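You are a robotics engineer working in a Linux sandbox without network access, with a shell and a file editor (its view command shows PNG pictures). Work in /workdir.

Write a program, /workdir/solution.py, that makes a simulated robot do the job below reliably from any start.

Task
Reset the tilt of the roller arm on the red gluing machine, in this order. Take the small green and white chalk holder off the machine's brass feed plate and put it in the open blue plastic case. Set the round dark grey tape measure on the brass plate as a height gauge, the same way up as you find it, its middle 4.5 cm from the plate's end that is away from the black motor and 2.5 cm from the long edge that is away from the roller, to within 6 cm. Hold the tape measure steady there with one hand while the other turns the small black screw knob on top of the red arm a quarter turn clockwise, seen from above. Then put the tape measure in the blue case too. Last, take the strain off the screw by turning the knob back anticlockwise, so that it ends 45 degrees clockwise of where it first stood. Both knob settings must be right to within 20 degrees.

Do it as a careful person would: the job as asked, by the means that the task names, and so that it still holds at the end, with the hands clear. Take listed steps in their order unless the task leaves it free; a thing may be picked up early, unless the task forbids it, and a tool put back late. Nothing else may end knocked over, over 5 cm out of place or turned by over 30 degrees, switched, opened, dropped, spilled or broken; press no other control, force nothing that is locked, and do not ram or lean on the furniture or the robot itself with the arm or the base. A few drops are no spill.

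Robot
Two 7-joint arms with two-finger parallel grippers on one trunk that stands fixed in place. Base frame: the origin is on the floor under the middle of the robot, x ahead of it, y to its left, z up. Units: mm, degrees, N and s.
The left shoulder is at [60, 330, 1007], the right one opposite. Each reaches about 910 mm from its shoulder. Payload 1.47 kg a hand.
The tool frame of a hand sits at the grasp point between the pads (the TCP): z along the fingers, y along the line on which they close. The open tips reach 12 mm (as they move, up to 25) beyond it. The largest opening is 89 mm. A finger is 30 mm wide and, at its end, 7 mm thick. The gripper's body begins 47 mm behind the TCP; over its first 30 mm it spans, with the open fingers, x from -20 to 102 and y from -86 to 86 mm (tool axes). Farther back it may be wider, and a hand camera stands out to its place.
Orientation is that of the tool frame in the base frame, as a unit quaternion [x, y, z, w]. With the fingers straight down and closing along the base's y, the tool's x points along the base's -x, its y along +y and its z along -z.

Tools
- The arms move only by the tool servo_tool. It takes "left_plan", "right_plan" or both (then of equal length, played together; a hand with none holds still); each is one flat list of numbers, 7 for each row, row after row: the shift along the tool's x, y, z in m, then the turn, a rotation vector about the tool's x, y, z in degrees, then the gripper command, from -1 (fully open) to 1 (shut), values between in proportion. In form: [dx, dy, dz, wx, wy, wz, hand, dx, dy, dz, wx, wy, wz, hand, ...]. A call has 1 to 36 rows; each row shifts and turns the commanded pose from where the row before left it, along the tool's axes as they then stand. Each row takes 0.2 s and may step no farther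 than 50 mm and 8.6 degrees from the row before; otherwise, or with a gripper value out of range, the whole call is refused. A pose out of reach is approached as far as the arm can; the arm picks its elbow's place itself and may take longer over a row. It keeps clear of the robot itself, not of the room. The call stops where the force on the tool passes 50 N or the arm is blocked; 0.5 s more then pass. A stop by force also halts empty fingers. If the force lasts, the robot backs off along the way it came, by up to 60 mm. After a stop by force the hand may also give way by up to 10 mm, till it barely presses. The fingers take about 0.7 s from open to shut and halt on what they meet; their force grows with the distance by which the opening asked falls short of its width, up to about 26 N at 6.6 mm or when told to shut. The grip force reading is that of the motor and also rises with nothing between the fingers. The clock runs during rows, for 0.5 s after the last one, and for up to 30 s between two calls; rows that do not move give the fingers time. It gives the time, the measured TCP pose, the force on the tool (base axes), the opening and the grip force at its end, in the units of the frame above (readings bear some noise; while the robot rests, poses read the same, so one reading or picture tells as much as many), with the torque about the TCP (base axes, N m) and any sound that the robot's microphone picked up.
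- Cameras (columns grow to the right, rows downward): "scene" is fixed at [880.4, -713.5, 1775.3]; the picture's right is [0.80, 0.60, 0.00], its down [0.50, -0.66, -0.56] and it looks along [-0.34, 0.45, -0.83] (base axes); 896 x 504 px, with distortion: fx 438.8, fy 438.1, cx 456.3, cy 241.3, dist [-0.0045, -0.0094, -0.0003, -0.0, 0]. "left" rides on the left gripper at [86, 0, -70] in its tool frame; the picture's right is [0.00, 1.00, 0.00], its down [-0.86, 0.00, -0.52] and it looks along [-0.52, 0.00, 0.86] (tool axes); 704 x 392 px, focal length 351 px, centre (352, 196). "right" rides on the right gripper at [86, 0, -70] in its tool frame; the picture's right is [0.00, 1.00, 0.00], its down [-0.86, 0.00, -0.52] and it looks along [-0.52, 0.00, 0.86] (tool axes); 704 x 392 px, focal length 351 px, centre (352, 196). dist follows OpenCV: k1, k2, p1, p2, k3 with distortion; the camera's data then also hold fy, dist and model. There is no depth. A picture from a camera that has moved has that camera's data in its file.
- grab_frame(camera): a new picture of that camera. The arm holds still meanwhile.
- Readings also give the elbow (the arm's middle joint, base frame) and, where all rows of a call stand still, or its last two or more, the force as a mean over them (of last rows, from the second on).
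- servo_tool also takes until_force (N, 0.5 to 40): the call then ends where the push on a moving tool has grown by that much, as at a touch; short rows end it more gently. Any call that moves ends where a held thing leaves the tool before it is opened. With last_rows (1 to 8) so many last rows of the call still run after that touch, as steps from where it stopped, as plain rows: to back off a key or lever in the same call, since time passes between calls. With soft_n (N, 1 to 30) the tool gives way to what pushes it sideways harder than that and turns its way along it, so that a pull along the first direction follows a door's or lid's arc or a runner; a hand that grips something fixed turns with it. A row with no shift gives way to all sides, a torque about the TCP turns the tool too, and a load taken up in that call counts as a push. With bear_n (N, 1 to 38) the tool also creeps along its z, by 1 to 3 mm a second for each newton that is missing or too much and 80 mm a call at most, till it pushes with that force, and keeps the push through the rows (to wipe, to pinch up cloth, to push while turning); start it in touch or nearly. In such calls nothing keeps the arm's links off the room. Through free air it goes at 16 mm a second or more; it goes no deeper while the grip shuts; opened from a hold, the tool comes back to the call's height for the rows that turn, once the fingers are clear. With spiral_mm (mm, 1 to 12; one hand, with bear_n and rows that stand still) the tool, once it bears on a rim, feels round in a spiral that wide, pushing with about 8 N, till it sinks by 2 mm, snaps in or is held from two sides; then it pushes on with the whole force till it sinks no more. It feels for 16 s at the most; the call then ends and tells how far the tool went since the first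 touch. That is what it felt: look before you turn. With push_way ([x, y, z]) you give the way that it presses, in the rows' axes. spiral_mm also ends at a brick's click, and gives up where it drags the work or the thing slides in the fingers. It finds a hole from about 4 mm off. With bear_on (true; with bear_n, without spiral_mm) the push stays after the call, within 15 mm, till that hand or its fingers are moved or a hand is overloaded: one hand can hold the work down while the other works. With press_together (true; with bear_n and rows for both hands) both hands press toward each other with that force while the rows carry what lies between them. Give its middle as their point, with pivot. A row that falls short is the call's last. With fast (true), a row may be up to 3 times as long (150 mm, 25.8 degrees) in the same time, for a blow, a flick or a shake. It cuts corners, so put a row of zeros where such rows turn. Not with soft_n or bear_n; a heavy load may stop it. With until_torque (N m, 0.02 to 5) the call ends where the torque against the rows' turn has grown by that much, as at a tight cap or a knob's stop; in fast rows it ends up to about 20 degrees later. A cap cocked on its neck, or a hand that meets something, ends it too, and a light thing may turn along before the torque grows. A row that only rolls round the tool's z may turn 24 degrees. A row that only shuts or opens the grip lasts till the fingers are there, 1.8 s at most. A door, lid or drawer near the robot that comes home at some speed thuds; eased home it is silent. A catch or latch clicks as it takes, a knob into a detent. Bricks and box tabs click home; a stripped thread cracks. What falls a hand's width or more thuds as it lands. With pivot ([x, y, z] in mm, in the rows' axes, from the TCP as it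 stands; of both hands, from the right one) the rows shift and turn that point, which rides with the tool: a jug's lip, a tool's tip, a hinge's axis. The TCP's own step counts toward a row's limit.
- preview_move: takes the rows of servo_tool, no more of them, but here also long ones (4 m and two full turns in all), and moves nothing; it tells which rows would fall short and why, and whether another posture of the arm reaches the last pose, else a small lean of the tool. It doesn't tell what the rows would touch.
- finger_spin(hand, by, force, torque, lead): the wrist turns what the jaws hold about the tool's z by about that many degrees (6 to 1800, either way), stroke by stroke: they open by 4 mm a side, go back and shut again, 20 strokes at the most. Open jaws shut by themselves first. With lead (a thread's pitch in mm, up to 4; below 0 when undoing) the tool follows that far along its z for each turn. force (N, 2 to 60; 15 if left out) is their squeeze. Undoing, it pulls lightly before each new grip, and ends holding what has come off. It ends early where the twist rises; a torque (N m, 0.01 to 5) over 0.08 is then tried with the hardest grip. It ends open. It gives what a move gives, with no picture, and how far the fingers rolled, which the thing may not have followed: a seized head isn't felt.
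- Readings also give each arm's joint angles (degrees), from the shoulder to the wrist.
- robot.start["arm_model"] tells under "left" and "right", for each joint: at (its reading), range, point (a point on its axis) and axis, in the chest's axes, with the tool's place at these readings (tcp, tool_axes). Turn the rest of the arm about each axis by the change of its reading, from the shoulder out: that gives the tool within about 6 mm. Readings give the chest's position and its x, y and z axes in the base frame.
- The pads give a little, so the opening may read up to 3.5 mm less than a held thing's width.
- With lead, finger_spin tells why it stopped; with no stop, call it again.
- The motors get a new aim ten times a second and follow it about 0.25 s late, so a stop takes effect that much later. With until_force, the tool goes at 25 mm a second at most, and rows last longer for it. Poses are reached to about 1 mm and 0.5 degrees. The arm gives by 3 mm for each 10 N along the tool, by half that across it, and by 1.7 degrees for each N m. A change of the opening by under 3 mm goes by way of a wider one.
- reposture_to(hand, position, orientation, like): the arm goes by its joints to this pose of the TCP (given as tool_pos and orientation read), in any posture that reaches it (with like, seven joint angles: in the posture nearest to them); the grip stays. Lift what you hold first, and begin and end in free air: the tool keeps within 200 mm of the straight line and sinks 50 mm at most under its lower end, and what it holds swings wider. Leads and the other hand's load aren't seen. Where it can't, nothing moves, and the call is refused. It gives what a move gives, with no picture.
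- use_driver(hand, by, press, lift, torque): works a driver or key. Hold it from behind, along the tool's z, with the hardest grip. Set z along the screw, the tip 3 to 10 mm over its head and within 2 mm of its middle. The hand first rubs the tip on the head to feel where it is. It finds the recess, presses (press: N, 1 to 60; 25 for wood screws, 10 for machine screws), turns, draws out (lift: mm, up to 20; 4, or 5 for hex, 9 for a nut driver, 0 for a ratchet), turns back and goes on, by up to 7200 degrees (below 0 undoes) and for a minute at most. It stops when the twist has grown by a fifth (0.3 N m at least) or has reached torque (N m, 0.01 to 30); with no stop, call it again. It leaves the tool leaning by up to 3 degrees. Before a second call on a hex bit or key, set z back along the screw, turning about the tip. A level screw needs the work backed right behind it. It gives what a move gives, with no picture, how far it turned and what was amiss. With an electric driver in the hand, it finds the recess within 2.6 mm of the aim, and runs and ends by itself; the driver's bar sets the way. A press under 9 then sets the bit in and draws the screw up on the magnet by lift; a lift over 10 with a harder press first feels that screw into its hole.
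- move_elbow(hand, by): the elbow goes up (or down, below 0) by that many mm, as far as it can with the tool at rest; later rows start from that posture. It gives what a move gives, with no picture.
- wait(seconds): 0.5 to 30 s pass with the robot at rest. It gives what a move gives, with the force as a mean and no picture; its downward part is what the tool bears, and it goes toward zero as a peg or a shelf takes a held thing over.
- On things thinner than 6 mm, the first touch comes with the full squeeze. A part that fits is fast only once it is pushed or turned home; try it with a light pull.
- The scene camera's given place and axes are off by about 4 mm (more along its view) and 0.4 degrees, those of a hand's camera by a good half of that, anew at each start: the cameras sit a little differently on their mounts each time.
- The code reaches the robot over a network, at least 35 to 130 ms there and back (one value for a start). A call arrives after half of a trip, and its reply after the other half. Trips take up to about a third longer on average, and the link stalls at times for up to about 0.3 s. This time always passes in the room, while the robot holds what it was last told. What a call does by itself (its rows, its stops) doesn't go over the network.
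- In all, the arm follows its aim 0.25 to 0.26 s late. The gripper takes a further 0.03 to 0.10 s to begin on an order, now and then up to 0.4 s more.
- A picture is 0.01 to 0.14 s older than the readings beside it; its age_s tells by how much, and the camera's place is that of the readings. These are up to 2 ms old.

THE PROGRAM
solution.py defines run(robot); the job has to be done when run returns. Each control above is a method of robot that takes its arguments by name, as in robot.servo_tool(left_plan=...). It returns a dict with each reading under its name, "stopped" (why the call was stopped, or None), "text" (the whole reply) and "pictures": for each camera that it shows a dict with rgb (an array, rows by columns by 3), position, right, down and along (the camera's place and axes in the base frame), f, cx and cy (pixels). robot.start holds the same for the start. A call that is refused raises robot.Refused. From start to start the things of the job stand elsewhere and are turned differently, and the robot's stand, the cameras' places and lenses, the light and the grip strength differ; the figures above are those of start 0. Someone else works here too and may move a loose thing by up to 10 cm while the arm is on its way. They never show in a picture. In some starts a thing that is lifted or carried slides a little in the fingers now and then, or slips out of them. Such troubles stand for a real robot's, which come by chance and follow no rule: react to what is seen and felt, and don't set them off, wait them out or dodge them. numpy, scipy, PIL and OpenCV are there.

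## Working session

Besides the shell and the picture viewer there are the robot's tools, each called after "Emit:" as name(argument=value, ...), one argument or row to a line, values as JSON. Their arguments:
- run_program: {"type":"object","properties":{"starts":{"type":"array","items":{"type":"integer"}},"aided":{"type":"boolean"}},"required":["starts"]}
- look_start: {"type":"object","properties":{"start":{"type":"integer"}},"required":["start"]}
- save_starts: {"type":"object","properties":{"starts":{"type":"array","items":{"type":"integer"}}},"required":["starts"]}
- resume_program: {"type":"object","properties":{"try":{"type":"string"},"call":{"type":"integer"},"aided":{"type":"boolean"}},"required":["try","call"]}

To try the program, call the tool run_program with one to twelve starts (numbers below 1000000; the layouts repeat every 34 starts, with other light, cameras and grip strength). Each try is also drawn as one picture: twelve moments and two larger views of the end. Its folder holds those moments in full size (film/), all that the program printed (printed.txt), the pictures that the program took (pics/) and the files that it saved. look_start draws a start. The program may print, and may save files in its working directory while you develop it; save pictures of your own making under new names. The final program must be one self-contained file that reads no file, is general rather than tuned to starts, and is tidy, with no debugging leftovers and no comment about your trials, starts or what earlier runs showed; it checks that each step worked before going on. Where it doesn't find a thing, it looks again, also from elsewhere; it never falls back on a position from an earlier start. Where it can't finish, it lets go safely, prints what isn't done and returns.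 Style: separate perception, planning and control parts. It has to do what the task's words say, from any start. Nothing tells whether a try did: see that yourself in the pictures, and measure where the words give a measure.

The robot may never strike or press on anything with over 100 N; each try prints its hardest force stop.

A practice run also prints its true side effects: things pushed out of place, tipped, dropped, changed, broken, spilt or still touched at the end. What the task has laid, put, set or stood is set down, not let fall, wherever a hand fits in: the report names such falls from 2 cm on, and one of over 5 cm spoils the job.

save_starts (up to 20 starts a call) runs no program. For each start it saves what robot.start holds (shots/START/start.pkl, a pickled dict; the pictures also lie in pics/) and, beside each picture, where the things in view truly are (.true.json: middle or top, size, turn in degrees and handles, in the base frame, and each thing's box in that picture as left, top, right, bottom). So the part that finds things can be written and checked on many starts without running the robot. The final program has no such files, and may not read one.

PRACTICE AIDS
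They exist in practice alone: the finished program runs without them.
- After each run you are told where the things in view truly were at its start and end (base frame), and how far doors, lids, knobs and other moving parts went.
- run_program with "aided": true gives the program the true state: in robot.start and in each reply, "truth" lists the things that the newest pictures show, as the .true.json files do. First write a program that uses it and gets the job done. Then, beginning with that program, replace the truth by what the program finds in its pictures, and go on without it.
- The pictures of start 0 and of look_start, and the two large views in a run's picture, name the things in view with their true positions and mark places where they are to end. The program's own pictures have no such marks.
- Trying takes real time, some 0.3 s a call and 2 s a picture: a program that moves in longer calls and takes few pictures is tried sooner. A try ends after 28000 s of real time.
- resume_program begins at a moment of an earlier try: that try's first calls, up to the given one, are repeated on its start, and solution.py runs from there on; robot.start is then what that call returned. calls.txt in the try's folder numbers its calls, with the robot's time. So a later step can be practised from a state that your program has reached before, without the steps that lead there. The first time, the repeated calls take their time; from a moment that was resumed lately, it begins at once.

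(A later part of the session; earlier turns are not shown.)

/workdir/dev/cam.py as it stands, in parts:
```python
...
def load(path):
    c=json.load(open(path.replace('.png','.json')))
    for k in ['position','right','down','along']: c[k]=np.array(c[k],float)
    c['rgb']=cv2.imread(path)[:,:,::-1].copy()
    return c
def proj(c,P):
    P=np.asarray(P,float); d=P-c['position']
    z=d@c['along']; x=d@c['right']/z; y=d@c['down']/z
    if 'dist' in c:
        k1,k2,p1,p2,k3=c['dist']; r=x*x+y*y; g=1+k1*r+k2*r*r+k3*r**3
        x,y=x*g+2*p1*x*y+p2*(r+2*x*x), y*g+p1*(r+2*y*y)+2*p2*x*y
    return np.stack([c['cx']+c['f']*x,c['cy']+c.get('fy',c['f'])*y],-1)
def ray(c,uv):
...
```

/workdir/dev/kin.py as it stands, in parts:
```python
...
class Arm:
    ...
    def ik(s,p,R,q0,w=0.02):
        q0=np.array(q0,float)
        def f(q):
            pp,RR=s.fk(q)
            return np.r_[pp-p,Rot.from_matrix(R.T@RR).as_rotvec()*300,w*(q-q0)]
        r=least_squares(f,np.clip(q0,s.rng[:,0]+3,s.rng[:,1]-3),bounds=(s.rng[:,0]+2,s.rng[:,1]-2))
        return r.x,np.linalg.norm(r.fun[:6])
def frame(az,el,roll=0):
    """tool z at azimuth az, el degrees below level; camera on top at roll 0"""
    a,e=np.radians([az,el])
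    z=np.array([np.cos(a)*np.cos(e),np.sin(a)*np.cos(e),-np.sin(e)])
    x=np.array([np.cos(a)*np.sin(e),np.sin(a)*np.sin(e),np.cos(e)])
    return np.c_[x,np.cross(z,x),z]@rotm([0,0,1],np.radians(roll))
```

View /workdir/runs/003_start0/film.png

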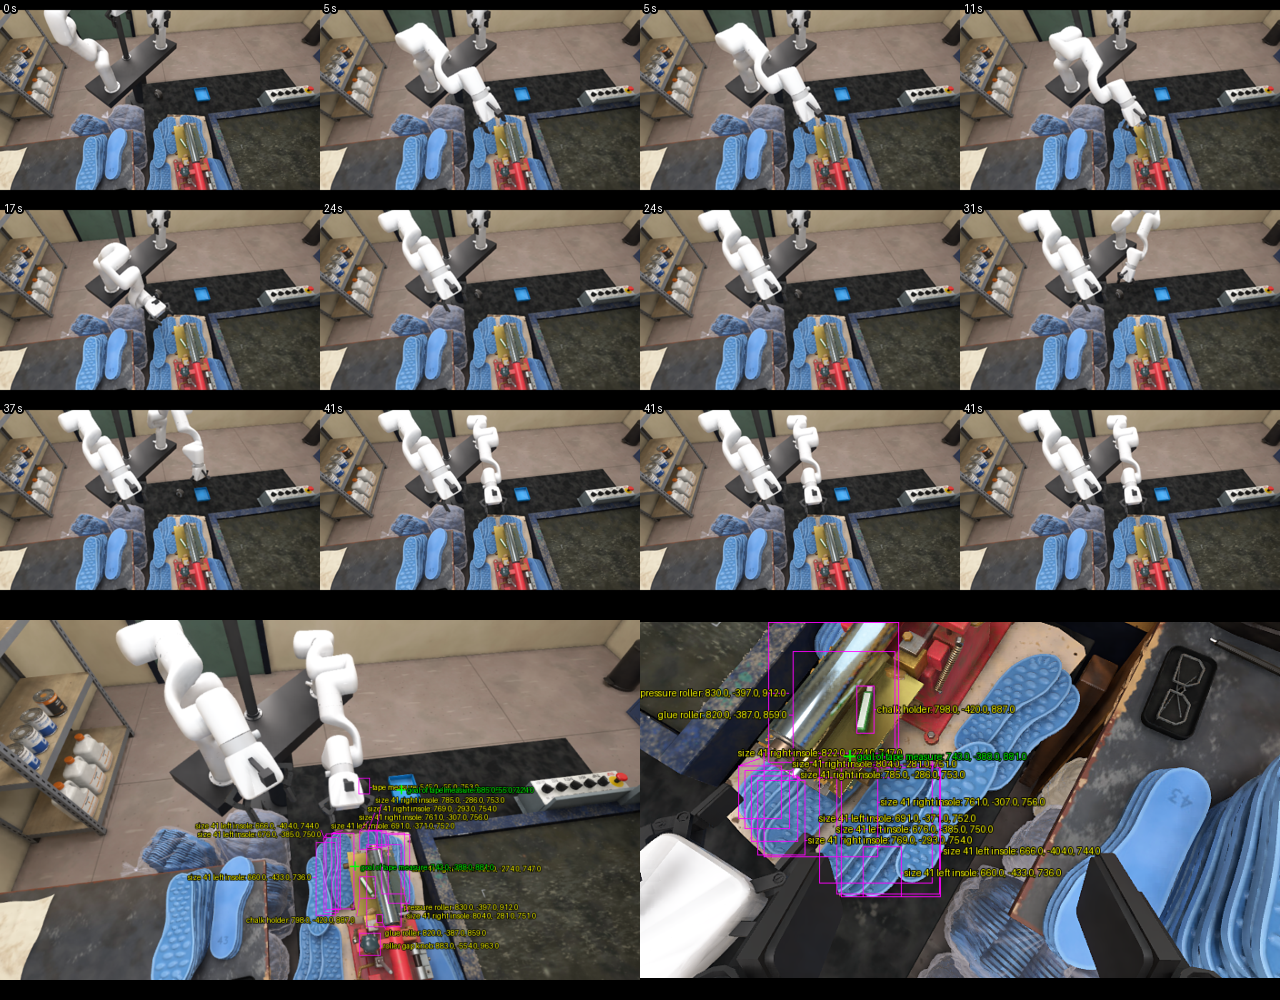

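```bash
cd /workdir; cat > dev/mont.py <<'E'
import sys,cv2,numpy as np
def mont(paths,out,cols=2,scale=1.0):
    ims=[]
    for p in paths:
        im=cv2.imread(p) if isinstance(p,str) else p
        if isinstance(p,str):
            im=cv2.resize(im,(int(704*scale),int(392*scale)),interpolation=cv2.INTER_CUBIC if scale>=1 else cv2.INTER_AREA)
            cv2.putText(im,'/'.join(p.split('/')[-3::2])[:-4],(4,14),0,.45,(0,255,255),1)
        ims.append(im)
    while len(ims)%cols: ims.append(np.zeros_like(ims[0]))
    cv2.imwrite(out,np.vstack([np.hstack(ims[i:i+cols]) for i in range(0,len(ims),cols)]))
if __name__=='__main__':
    mont(sys.argv[4:],sys.argv[1],int(sys.argv[2]),float(sys.argv[3]))
E
P=runs/003_start0/pics; python3 dev/mont.py dev/a.png 2 1.2 $P/00[579]_right.png $P/01[2469]_right.png $P/021_right.png;  python3 dev/mont.py dev/b.png 2 1 $P/02[57]_left.png $P/03?_left.png
```

```text
(no output)
```

View /workdir/dev/a.png

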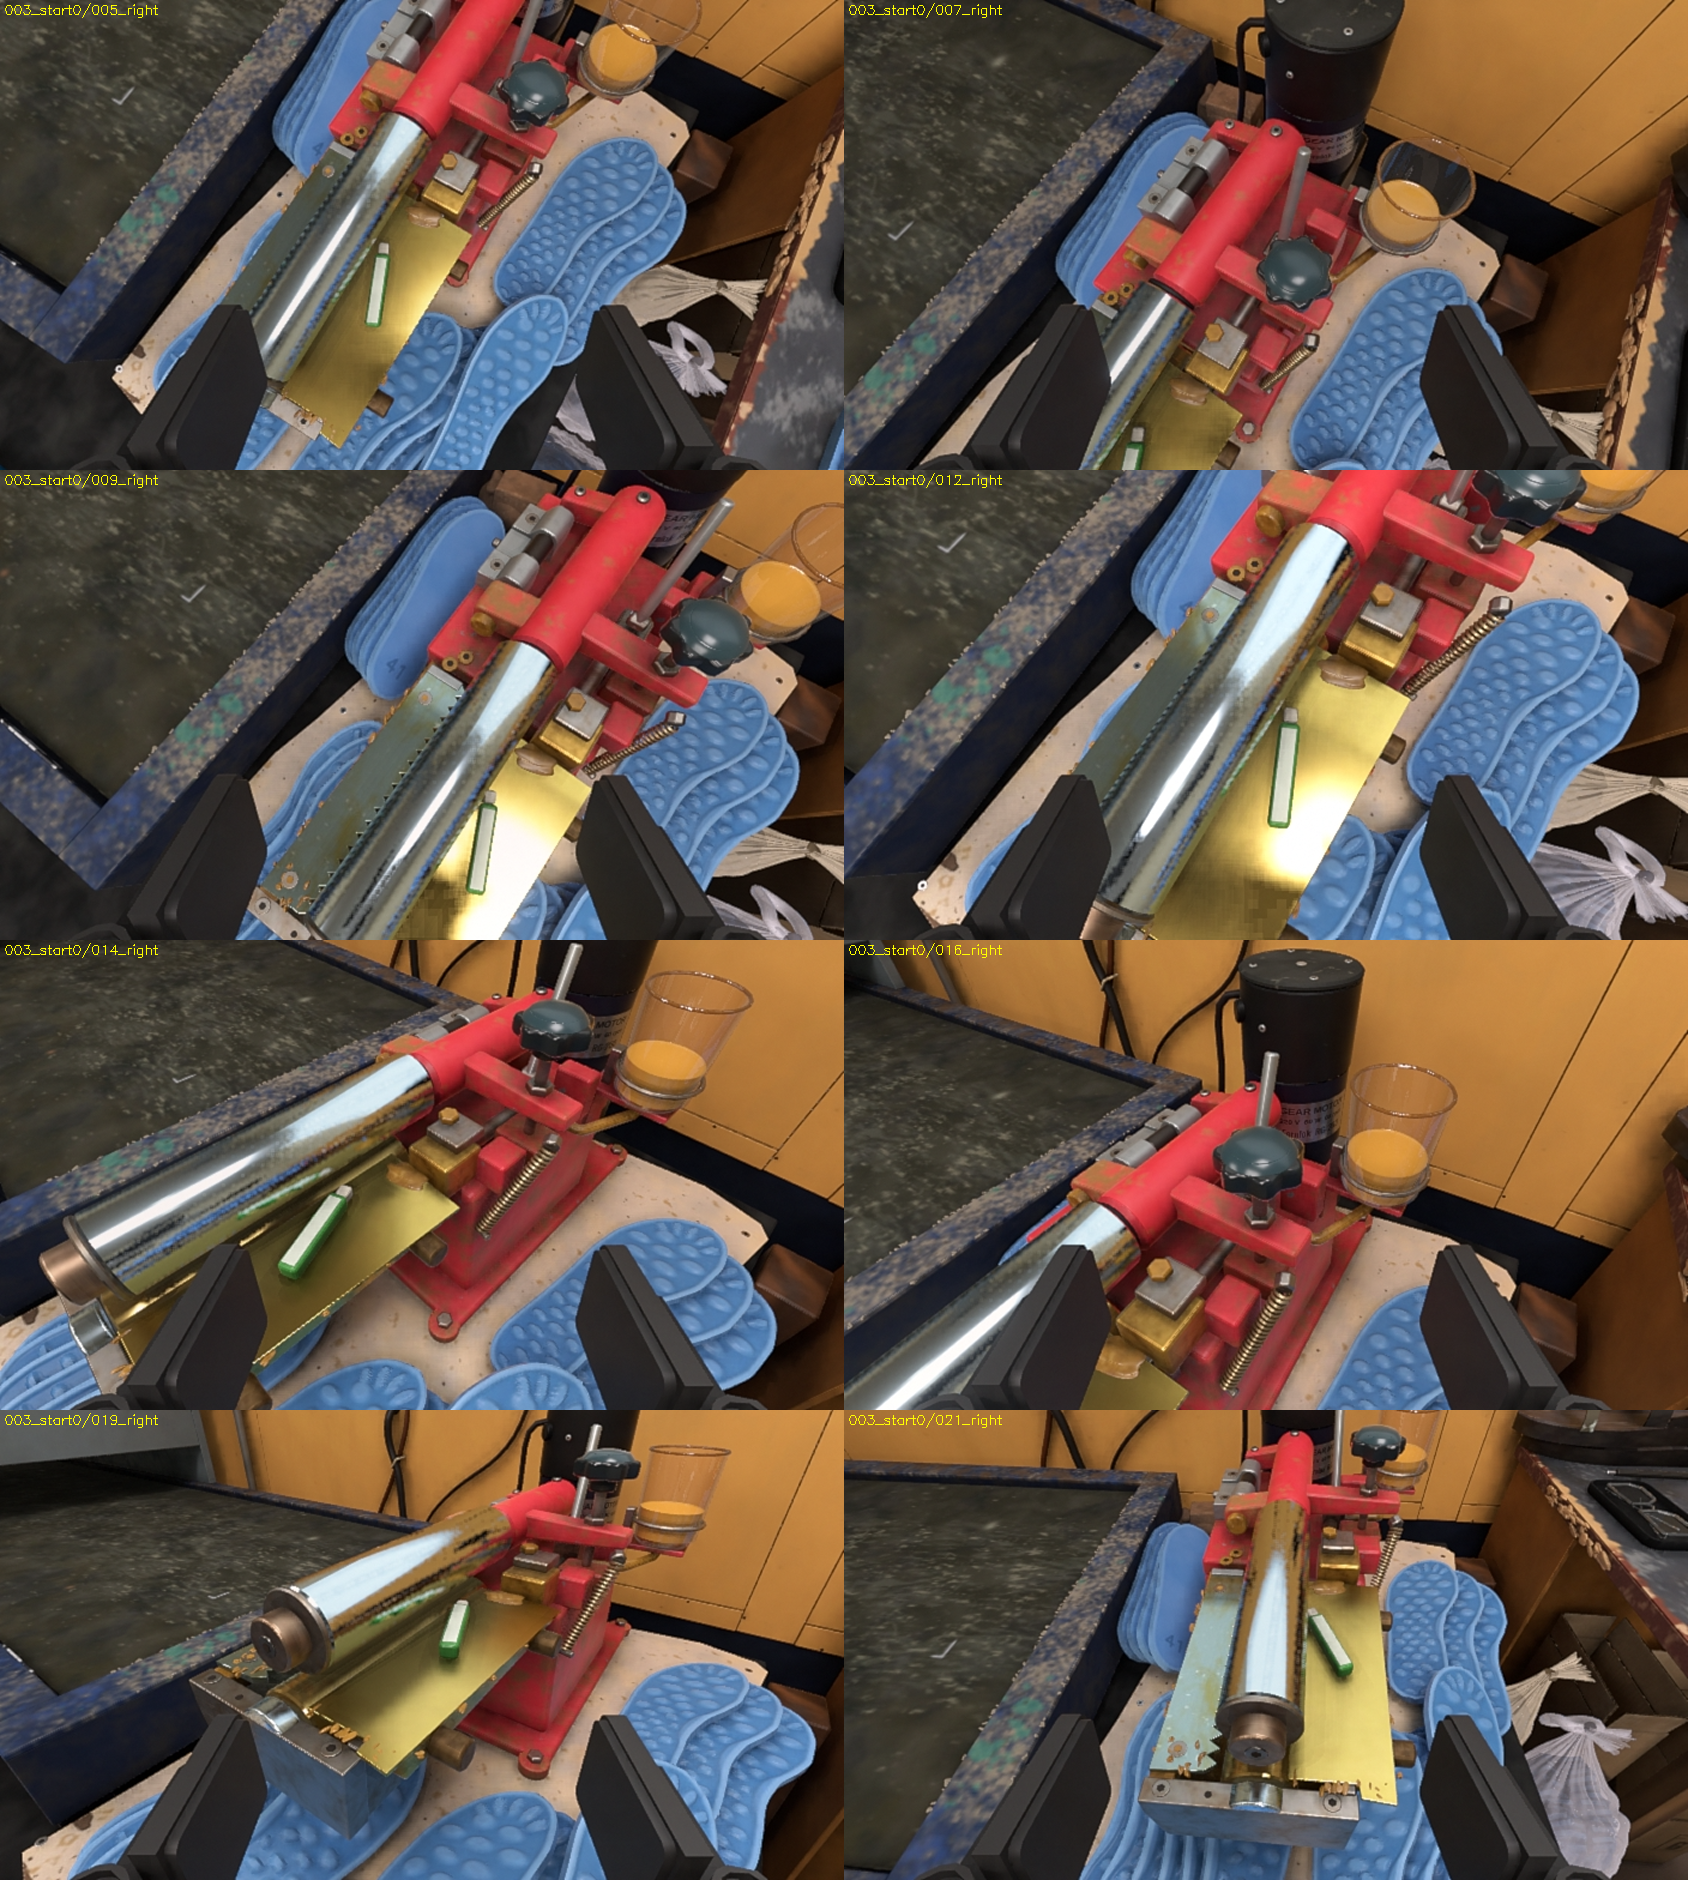

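View /workdir/dev/b.png

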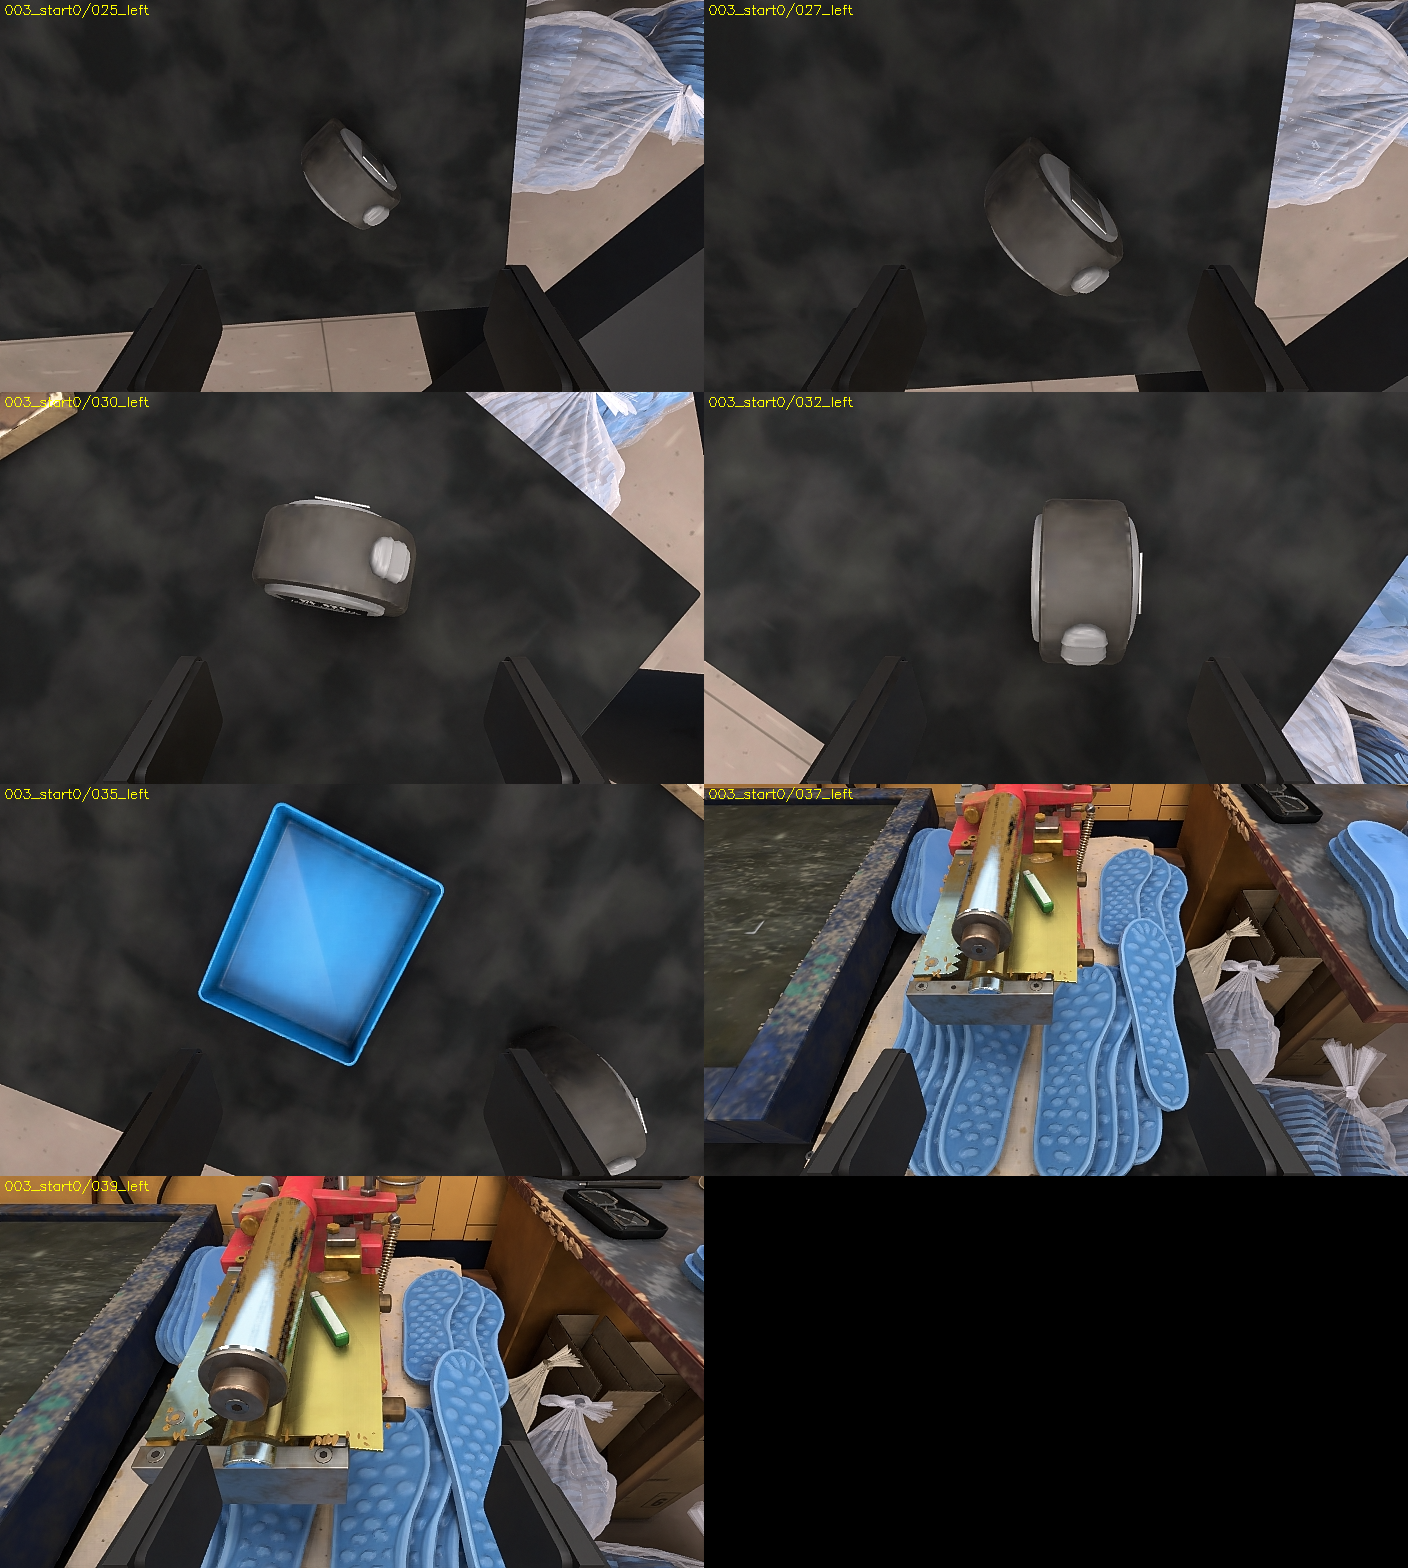

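```bash
cd /workdir; cat >> dev/cam.py <<'E'
U=np.array([1,-1,0])/2**.5; V=np.array([1,1,0])/2**.5
def m2b(m,O=(779,-416)):
    m=np.asarray(m,float)
    return np.array([O[0],O[1],0])+m[...,0:1]*U+m[...,1:2]*V+m[...,2:3]*np.array([0,0,1.])
def b2m(p,O=(779,-416)):
    d=np.asarray(p,float)-np.array([O[0],O[1],0])
    return np.stack([d@U,d@V,d[...,2]],-1)
def ortho(c,z,ur,vr,s=4,O=(779,-416),grid=20):
    us=np.arange(ur[0],ur[1],1/s); vs=np.arange(vr[1],vr[0],-1/s)
    uu,vv=np.meshgrid(us,vs)
    uv=proj(c,m2b(np.stack([uu,vv,np.full_like(uu,z)],-1),O)).astype(np.float32)
    im=cv2.remap(c['rgb'],uv[...,0]-.5,uv[...,1]-.5,cv2.INTER_CUBIC)[:,:,::-1].copy()
    if grid:
        for u in range(int(np.ceil(ur[0]/grid))*grid,ur[1],grid):
            cv2.putText(im,str(u),(int((u-ur[0])*s)-8,12),0,.4,(0,255,255),1)
            for v in range(int(np.ceil(vr[0]/grid))*grid,vr[1],grid):
                cv2.drawMarker(im,(int((u-ur[0])*s),int((vr[1]-v)*s)),(255,0,255),0,6)
        for v in range(int(np.ceil(vr[0]/grid))*grid,vr[1],grid): cv2.putText(im,str(v),(0,int((vr[1]-v)*s)+4),0,.4,(0,255,255),1)
    return im
def tri(obs):
    A=np.zeros((3,3));b=np.zeros(3)
    for c,uv in obs:
        d=ray(c,uv); M=np.eye(3)-np.outer(d,d); A+=M; b+=M@c['position']
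    P=np.linalg.solve(A,b)
    return P,[float(np.round(np.linalg.norm(proj(c,P)-uv),1)) for c,uv in obs]
E
python3 - <<'E'
import sys; sys.path.insert(0,'/workdir/dev')
from cam import *
np.set_printoptions(precision=1,suppress=True)
P='/workdir/runs/003_start0/pics/'
C={n:load(P+f'{n:03d}_right.png') for n in [2,5,7,9,12,14,16,19,21]}
C[39]=load(P+'039_left.png');C[37]=load(P+'037_left.png')
cv2.imwrite('/workdir/dev/a.png',np.vstack([ortho(C[n],881,(-130,220),(-60,130),3.5) for n in (21,5)]))
off={5:(0,0),7:(844,0),9:(0,470),12:(844,470),14:(0,940),16:(844,940),19:(0,1410),21:(844,1410)}
def T(name,*o):
    p,e=tri([(C[n],(np.array(uv)-off[n])/1.2) for n,uv in o]); print(name,b2m(p),e)
T('lever tip',(7,(1304,150)),(9,(727,502)),(14,(578,945)),(16,(1271,1054)),(19,(596,1427)))
T('lever base',(9,(640,622)),(12,(1452,503)),(5,(505,78)))
T('knob top',(5,(534,88)),(7,(1296,266)),(9,(708,632)),(14,(556,1012)),(16,(1260,1146)),(19,(607,1453)),(21,(1380,1432)))
T('roller end',(19,(268,1640)),(21,(1256,1752)))
T('hexbolt',(5,(449,161)),(7,(1213,332)),(9,(576,702)),(12,(1381,595)),(14,(450,1115)),(16,(1159,1269)))
T('spring top',(5,(535,169)),(7,(1311,341)),(9,(677,718)),(12,(1501,605)),(16,(1285,1280)))
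T('arm rear screw',(7,(1276,130)),(9,(644,497)),(16,(1251,1087)))
T('plate far corner',(5,(470,231)),(12,(1409,699)),(14,(458,1208)),(9,(592,785)))
T('plate near corner',(5,(337,447)),(19,(365,1775)),(21,(1397,1805)))
T('bracket corner',(19,(337,1770)),(21,(1361,1817)))
T('bracket corner2',(19,(190,1683)),(21,(1138,1803)))
T('cup top',(7,(1426,180)),(14,(700,992)),(16,(1403,1088)),(19,(688,1452)))
T('motor top',(16,(1301,965)),(7,(1335,0)))
T('arm end',(12,(1535,560)),(14,(582,1104)),(16,(1312,1238)),(9,(708,686)))
T('base bolt',(14,(444,1321)),(19,(534,1758)),(7,(1248,428)))
print(b2m([830,-397,912]),b2m([820,-387,859]))
E
```

```text
lever tip [235.4   5.8 988.1] [0.2, 1.9, 1.3, 0.5, 0.5]
lever base [206.    2.7 908.3] [3.4, 3.6, 5.6]
knob top [169.5 -23.7 974.6] [3.3, 4.1, 8.7, 1.3, 3.0, 1.6, 2.4]
roller end [-91.6  49.1 916.2] [1.6, 1.5]
hexbolt [124.   10.4 909. ] [0.4, 0.5, 0.8, 1.7, 0.8, 0.8]
spring top [153.2 -50.1 906. ] [0.2, 0.5, 0.1, 0.9, 1.2]
arm rear screw [276.8  47.  934.3] [0.2, 0.5, 0.5]
plate far corner [ 90.8 -30.7 878.3] [2.1, 2.6, 1.4, 1.5]
plate near corner [-99.6 -22.4 882.1] [4.2, 10.7, 5.5]
bracket corner [-106.1   -6.5  879.9] [1.9, 1.6]
bracket corner2 [-104.7  114.3  872.7] [0.3, 0.3]
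cup top [265.8 -67.1 970.8] [0.7, 1.6, 1.7, 0.7]
motor top [ 335.9   38.  1009.1] [0.4, 0.5]
arm end [175.4 -52.8 921.9] [1.7, 2.8, 2.5, 1.4]
base bolt [ 78.7 -36.  745.8] [0.5, 0.2, 0.3]
[ 22.6  49.5 912. ] [  8.5  49.5 859. ]
```

View /workdir/dev/a.png

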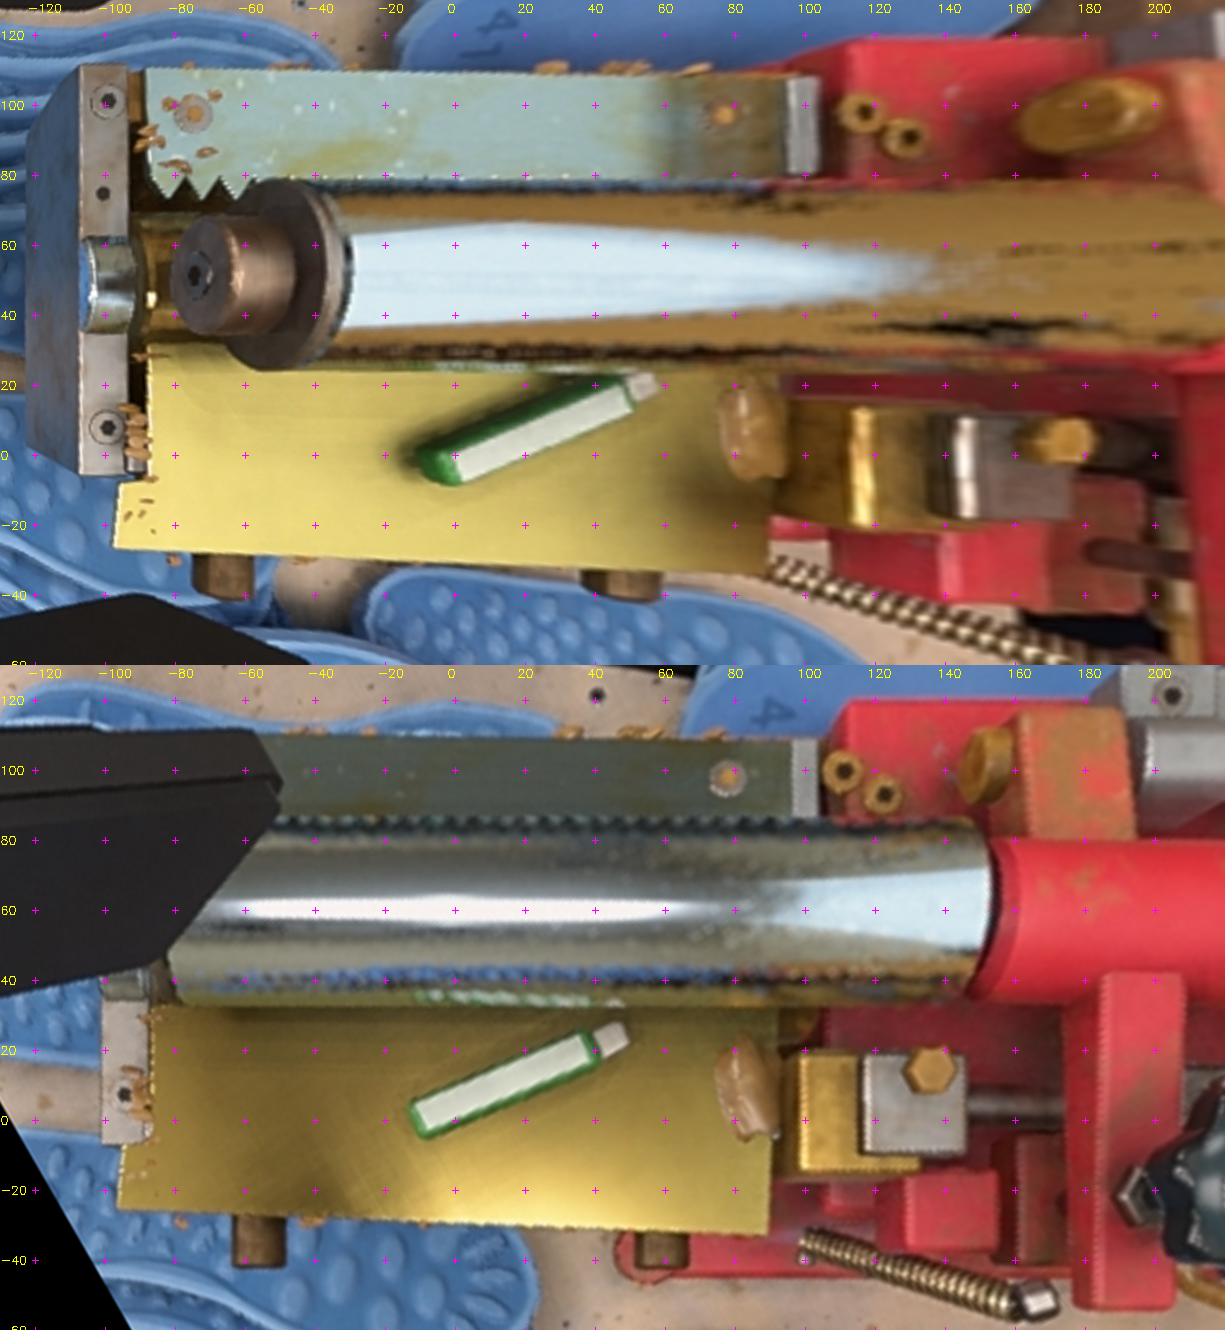

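```bash
cd /workdir
cat > dev/ctl.py <<'E'
class H:
    def __init__(s,robot,hand):
        s.r=robot; s.h=hand; s.A=Arm(robot.start,hand); s.g=-1.; s.last=robot.start
    def pose(s):
        return np.array(s.last[s.h+'_tool_pos']),Rot.from_quat(s.last[s.h+'_orientation']).as_matrix()
    def log(s,tag):
        r=s.last;h=s.h
        print(tag,'t',r['time'],'stop',r['stopped'],'m',np.round(b2m(np.array(r[h+'_tool_pos'])),1),'F',r[h+'_wrist_force'],'M',r[h+'_moment'],'op',r[h+'_opening'],r[h+'_grip_force'],'q',r[h+'_joint angles'])
    def go(s,p,R,q0=None):
        q0=s.last[s.h+'_joint angles'] if q0 is None else q0
        q,e=s.A.ik(np.array(p,float),R,q0)
        if e>1: print('ik fail',e,p)
        s.last=s.r.reposture_to(hand=s.h,position=[float(x) for x in p],orientation=[float(x) for x in Rot.from_matrix(R).as_quat()],like=[float(x) for x in q]); s.log('go')
    def rows(s,poses,step=25,ang=6):
        p0,R0=s.pose(); out=[]
        for p,R in poses:
            p=np.array(p,float)
            w=Rot.from_matrix(R0.T@R).as_rotvec(); n=max(1,int(np.ceil(max(np.linalg.norm(p-p0)/step,np.degrees(np.linalg.norm(w))/ang))))
            Rc=R0
            for i in range(n):
                out+=list(Rc.T@(p-p0)/n/1000)+list(np.degrees(w)/n)+[s.g]
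                Rc=Rc@Rot.from_rotvec(w/n).as_matrix()
            p0,R0=p,R
        return [float(x) for x in out]
    def mv(s,p,R=None,step=25,ang=6,**kw):
        R=s.pose()[1] if R is None else R
        s.path([(p,R)],step,ang,**kw)
        pp,RR=s.pose(); print('   err',np.round(pp-p,1),np.round(np.degrees(Rot.from_matrix(R.T@RR).magnitude()),2))
    def path(s,poses,step=25,ang=6,**kw):
        s.last=s.r.servo_tool(**{s.h+'_plan':s.rows(poses,step,ang)},**kw); s.log('mv')
    def grip(s,w):
        s.g=float(np.clip(1-2*w/89,-1,1))
        s.last=s.r.servo_tool(**{s.h+'_plan':[0,0,0,0,0,0,s.g]*2}); s.log('grip')
    def pic(s,cam=None):
        r=s.r.grab_frame(camera=cam or s.h); return r
U=np.array([1,-1,0])/2**.5; V=np.array([1,1,0])/2**.5; O=np.array([779.,-416,0])
def m2b(m): return O+m[0]*U+m[1]*V+np.array([0,0,m[2]])
def b2m(p): d=np.array(p)-O; return np.array([d@U,d@V,d[2]])
def tr(r,name):
    for t in r.get('truth',[]):
        if t['name']==name: return t
E
cat > dev/e2.py <<'E'
def run(robot):
    R=H(robot,'right'); L=H(robot,'left')
    print(robot.start['truth'])
    qr=[-15,30,0,80,0,0,0]; ql=[45,30,0,80,0,0,0]
    L.go([420,200,1100],frame(-20,70),ql)
    R.go([600,-420,1150],frame(-15,60),qr)
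    R.grip(0)
    print(R.last['text'], list(R.last['pictures']))
    Rt=frame(45,90)
    R.go(m2b([-60,-5,980]),Rt)
    for u,v in [(-60,-5),(-86,0),(-92,0),(-98,0),(-104,0),(-110,0),(-116,0),(-95,-25),(-101,-25),(-107,-25)]:
        R.mv(m2b([u,v,918]),Rt)
        R.mv(m2b([u,v,895]),Rt,step=2,until_force=3)
        R.mv(m2b([u,v,918]),Rt)
    R.mv(m2b([-100,-5,1000]),Rt)
    R.grip(89)
    t=tr(robot.start,'tape measure'); c=np.array(t['centre'])
    Rg=frame(t['yaw']-180,90)
    R.go(c+[0,0,220],Rg)
    t=tr(R.pic(),'tape measure'); c=np.array(t['centre']); print(t)
    R.mv(c+[0,0,70],Rg)
    t=tr(R.pic(),'tape measure'); c=np.array(t['centre']); print(t)
    R.mv(c+[0,0,10],Rg)
    R.grip(0); R.pic()
    R.mv(c+[0,0,220],Rg)
    R.last=robot.wait(seconds=1); R.log('wait')
    P=np.array([560,-130,960.])
    R.mv(P,frame(45,90))
    Rl=frame(-45,0)
    L.go(P-U*130+[0,0,-10]+[0,0,20],frame(-45,-10),ql)
    L.pic()
    for a in [0,-45,-90,-135]:
        R.mv(P,frame(a,90)); print(tr(L.pic(),'tape measure'))
E
cat dev/kin.py dev/ctl.py dev/e2.py > solution.py
```

```text
(no output)
```

Emit:
run_program(
  starts=[0],
  aided=true,
)

```text
start 0: the program ran to its end; ended at 85 s after 56 calls; force stops 0; side effects: tape measure is still touched; picture: runs/004_start0/film.png
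truly, at the start (base frame, mm): chalk holder middle [798.0, -420.0, 887.0], turned -22.0 degrees; blue case top [685.0, 55.0, 724.0], turned 44.0 degrees; tape measure middle [412.0, -163.0, 753.0], turned 173.0 degrees; brass feed plate top [779.0, -416.0, 881.0], turned -135.0 degrees; roller gap knob middle [883.0, -554.0, 963.0], turned to -0.0 degrees (shut -180.0, open 540.0)
truly, at the end (base frame, mm): chalk holder middle [798.0, -420.0, 887.0], turned -22.0 degrees; blue case top [685.0, 55.0, 724.0], turned 44.0 degrees; tape measure middle [560.0, -129.0, 949.0], turned 45.0 degrees; brass feed plate top [779.0, -416.0, 881.0], turned -135.0 degrees; roller gap knob middle [883.0, -554.0, 963.0], turned to -0.0 degrees (shut -180.0, open 540.0); blue plastic case middle [685.0, 55.0, 733.0], turned 44.0 degrees; size 41 right insole middle [769.0, -293.0, 754.0]; size 41 right insole middle [761.0, -307.0, 756.0]; size 41 right insole middle [785.0, -286.0, 753.0]; size 41 left insole middle [691.0, -371.0, 752.0]; size 41 left insole middle [676.0, -385.0, 750.0]; size 41 right insole middle [804.0, -281.0, 751.0]; size 41 left insole middle [666.0, -404.0, 744.0]; size 41 right insole middle [822.0, -274.0, 747.0]; glue roller middle [820.0, -387.0, 859.0], turned to 0.0 degrees (shut 0.0, open 360.0); size 41 right insole middle [841.0, -268.0, 740.0]
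truly, parts that move: roller gap knob turns from -180 (shut) to 540 (open) degrees: -0 at the start, -0 to -0 on the way, -0 at the end; pressure roller turns from 0 (shut) to 360 (open) degrees: 0 at the start, 0 to 0 on the way, 0 at the end; glue roller turns from 0 (shut) to 360 (open) degrees: 0 at the start, 0 to 0 on the way, 0 at the end; glue valve turns from 65 (shut) to 0 (open) degrees: 65 at the start, 65 to 65 on the way, 65 at the end
1] F [0.3, 0.6, 0.8] M [0.01, 0.0, 0.0] op 88.5 0.1 q [-2.4, -0.8, 27.7, 144.6, 0.8, 36.1, 31.4]
   err [ 0.3 -0.8  0.1] 0.26
{'name': 'tape measure', 'centre': [412.0, -163.0, 753.0], 'size': [72.0, 32.0, 67.0], 'yaw': 173.0, 'tilt': 1, 'foot_top_z': [720.0, 787.0]}
mv t 63.5 stop None m [-438.8  -79.4  763.8] F [-0.4, -0.1, -0.4] M [0.02, 0.0, -0.01] op 88.5 0.1 q [-1.1, 10.3, 25.2, 145.5, -10.0, 25.5, 39.5]
   err [0.6 1.1 0.8] 0.26
grip t 65.3 stop None m [-438.8  -79.3  763.7] F [-0.3, -1.0, -0.7] M [0.0, -0.04, -0.04] op 32.0 25.8 q [-1.1, 10.3, 25.1, 145.6, -10.1, 25.3, 39.7]
mv t 67.7 stop None m [-438.5  -81.6  972.9] F [0.6, 0.5, -2.0] M [-0.03, -0.02, 0.01] op 32.0 25.8 q [-1.1, -17.1, 24.3, 131.9, 7.7, 64.2, 26.1]
   err [-0.8 -0.6 -0.1] 0.42
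wait t 69.2 stop None m [-438.5  -81.3  972.6] F [0.4, -0.5, -3.1] M [-0.01, -0.02, 0.0] op 32.0 26.2 q [-1.2, -17.0, 24.3, 131.9, 7.6, 64.1, 26.1]
mv t 71.6 stop None m [-357.3   49.9  961. ] F [-1.0, -0.2, -2.2] M [-0.04, -0.04, 0.04] op 32.0 25.8 q [0.1, 14.7, 24.4, 101.1, -6.5, 65.3, -18.8]
   err [1.6 1.9 1. ] 0.51
go t 75.7 stop None m [-487.3   46.9  970. ] F [-0.4, -0.5, -0.6] M [-0.04, 0.04, 0.02] op 88.5 0.0 q [-39.4, 35.5, 74.2, 148.4, 162.2, 71.2, 153.4]
mv t 77.9 stop None m [-357.2   47.1  959.5] F [-0.2, -0.3, -2.3] M [0.02, 0.02, 0.01] op 32.0 26.2 q [4.8, 14.3, 19.1, 101.1, -5.4, 65.8, 25.7]
   err [-0.3 -0.1 -0.5] 0.56
{'name': 'tape measure', 'centre': [560.0, -130.0, 949.0], 'size': [72.0, 32.0, 67.0], 'yaw': 180.0, 'tilt': 1, 'foot_top_z': [915.0, 983.0]}
mv t 80.1 stop None m [-357.3   46.5  960.3] F [0.4, -0.2, -2.8] M [-0.02, 0.04, 0.02] op 32.0 26.3 q [8.9, 13.6, 14.3, 101.4, -3.6, 65.4, 68.9]
   err [-0.8 -0.5  0.3] 0.35
{'name': 'tape measure', 'centre': [559.0, -130.0, 950.0], 'size': [72.0, 32.0, 67.0], 'yaw': 135.0, 'tilt': 1, 'foot_top_z': [916.0, 984.0]}
mv t 82.3 stop None m [-355.9   47.6  960.5] F [-0.2, 0.1, -2.7] M [-0.02, 0.01, 0.02] op 32.0 25.7 q [13.0, 13.7, 9.5, 101.1, -2.2, 65.4, 113.2]
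   err [ 1.  -0.7  0.5] 0.26
{'name': 'tape measure', 'centre': [561.0, -131.0, 950.0], 'size': [72.0, 32.0, 67.0], 'yaw': 90.0, 'tilt': 1, 'foot_top_z': [916.0, 984.0]}
mv t 84.5 stop None m [-358.1   47.7  959. ] F [0.3, 0.6, -2.8] M [-0.02, 0.01, -0.02] op 32.0 26.0 q [17.3, 13.5, 5.0, 101.4, -1.2, 65.2, 157.6]
   err [-0.5  0.9 -1. ] 0.18
{'name': 'tape measure', 'centre': [560.0, -129.0, 949.0], 'size': [72.0, 32.0, 67.0], 'yaw': 45.0, 'tilt': 1, 'foot_top_z': [915.0, 983.0]}
```

```bash
cd /workdir; R=runs/004_start0; grep -n "^mv\|^grip" $R/printed.txt | cut -c1-150 | head -34 | awk 'NR%3==0 || NR<3'; ls $R/pics | grep png | tr '\n' ' '; python3 - <<'E'
import cv2,glob,numpy as np
fs=sorted(glob.glob('/workdir/runs/004_start0/pics/*_left.png'))[-4:]
ims=[cv2.resize(cv2.imread(f)[60:300,232:472],None,fx=2,fy=2,interpolation=cv2.INTER_CUBIC) for f in fs]
cv2.imwrite('/workdir/dev/a.png',np.hstack(ims))
E
```

```text
4:grip t 8.6 stop None m [-124.  -129.6 1149.8] F [0.1, -0.1, 0.4] M [-0.02, -0.01, 0.04] op 0.2 20.8 q [-8.5, -8.6, 0.1, 107.9, -4.0, 50.9, 8.2]
28:mv t 11.8 stop None m [-57.6  -6.7 919.1] F [-0.6, 0.2, 0.6] M [-0.02, 0.01, 0.0] op 0.2 20.9 q [-9.3, 46.8, 9.5, 57.0, -7.3, 76.8, -46.0]
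30:mv t 14.2 stop stopped in row 9 (right hand): the force on the tool changed by as much as was asked; the commanded pose now lies on the row's line,
36:mv t 18.4 stop stopped in row 10 (right hand): the force on the tool changed by as much as was asked; the commanded pose now lies on the row's line
42:mv t 22.4 stop stopped in row 10 (right hand): the force on the tool changed by as much as was asked; the commanded pose now lies on the row's line
48:mv t 26.2 stop stopped in row 8 (right hand): the force on the tool changed by as much as was asked; the commanded pose now lies on the row's line,
54:mv t 30.9 stop stopped in row 12 (right hand): the force on the tool changed by as much as was asked; the commanded pose now lies on the row's line
60:mv t 35.5 stop stopped in row 12 (right hand): the force on the tool changed by as much as was asked; the commanded pose now lies on the row's line
66:mv t 40.1 stop None m [-1.153e+02 -2.000e-01  8.959e+02] F [-0.8, -1.0, 0.6] M [0.0, 0.02, 0.0] op 0.2 21.2 q [-7.7, 37.1, 10.3, 77.2, -6.9, 66.4, 
72:mv t 44.4 stop stopped in row 10 (right hand): the force on the tool changed by as much as was asked; the commanded pose now lies on the row's line
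78:mv t 48.1 stop stopped in row 8 (right hand): the force on the tool changed by as much as was asked; the commanded pose now lies on the row's line,
84:mv t 53.0 stop stopped in row 12 (right hand): the force on the tool changed by as much as was asked; the commanded pose now lies on the row's line
90:grip t 58.1 stop None m [ -99.8   -4.  1001.3] F [-1.0, 0.2, -0.3] M [-0.01, 0.01, 0.0] op 88.5 0.1 q [-7.2, 38.6, 10.0, 57.3, -6.3, 84.9, -43.8]
000_left.png 000_right.png 000_scene.png 047_right.png 050_right.png 053_right.png 060_left.png 062_left.png 064_left.png 067_left.png 069_left.png 
```

View /workdir/dev/a.png

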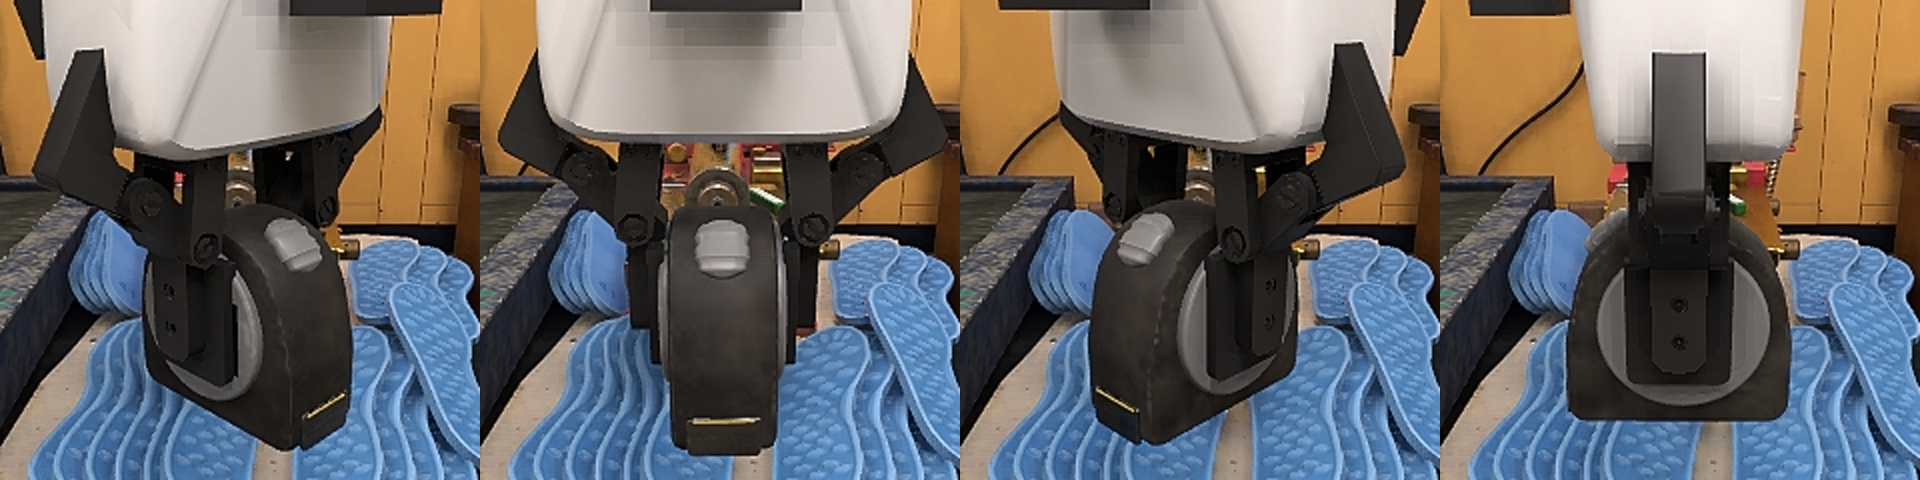

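```bash
cd /workdir; R=runs/004_start0; grep "^mv.*stopped" $R/printed.txt | head -1; grep "^mv.*stopped" $R/printed.txt | sed 's/.* m \[/[/' | cut -c1-90; sed -n 5,26p $R/printed.txt | tail -4; grep err $R/printed.txt | head -12
```

```text
mv t 14.2 stop stopped in row 9 (right hand): the force on the tool changed by as much as was asked; the commanded pose now lies on the row's line, as far along as the tool got m [-60.9  -5.2 905.6] F [-0.8, -0.5, 1.4] M [-0.02, -0.02, -0.01] op 0.2 20.9 q [-9.2, 46.5, 9.6, 59.7, -7.4, 74.5, -45.6]
[-60.9  -5.2 905.6] F [-0.8, -0.5, 1.4] M [-0.02, -0.02, -0.01] op 0.2 20.9 q [-9.2, 46.5,
[-8.580e+01 -2.000e-01  9.057e+02] F [-0.3, -1.1, 0.6] M [0.01, 0.02, 0.01] op 0.2 21.1 q 
[-91.9   2.2 905.4] F [-0.8, 0.6, 1.2] M [-0.01, 0.02, 0.01] op 0.2 21.5 q [-8.3, 41.0, 10
[-9.830e+01  1.000e-01  9.057e+02] F [0.2, -0.2, 0.1] M [0.0, 0.02, -0.03] op 0.2 21.2 q [
[-1.042e+02  6.000e-01  8.985e+02] F [0.0, 0.1, -0.5] M [0.01, -0.02, -0.02] op 0.2 20.6 q
[-1.107e+02 -6.000e-01  8.981e+02] F [-0.4, 0.4, -0.1] M [-0.01, -0.02, -0.02] op 0.2 20.6
[-95.6 -25.2 905.7] F [-0.1, -0.4, 1.3] M [-0.01, 0.0, -0.01] op 0.2 20.2 q [-10.2, 36.1, 
[-100.6  -24.3  905.6] F [0.4, -0.3, -0.2] M [-0.03, 0.01, 0.01] op 0.2 20.9 q [-9.9, 35.4
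[-106.3  -26.   897.7] F [-0.5, -0.1, 0.3] M [0.04, 0.01, 0.03] op 0.2 20.8 q [-9.9, 34.7,
right_elbow: [66.4, -330.1, 1306.0]
right joints allow a turn about the tool's z of: [170.0, -180.0]
chest position: [0.2, 0.0, 1007.1]
chest axes: [[1.0, 0.0, 0.0], [0.0, 1.0, 0.0], [0.0, 0.0, 1.0]] []
   err [ 0.5 -2.9  1.1] 0.27
   err [-0.7  0.5 10.6] 0.27
   err [-0.2  0.7 -0.2] 0.26
   err [ 0.  -0.3  0.2] 0.34
   err [ 0.  -0.3 10.7] 0.24
   err [-0.8 -0.7  0. ] 0.49
   err [-0.2 -0.8 -0.8] 0.37
   err [ 1.7  1.4 10.4] 0.45
   err [ 0.7 -0.3 -0.1] 0.24
   err [-0.4 -0.9  1.1] 0.14
   err [-0.1  0.3 10.7] 0.27
   err [ 0.9 -1.4 -0.7] 0.27
```

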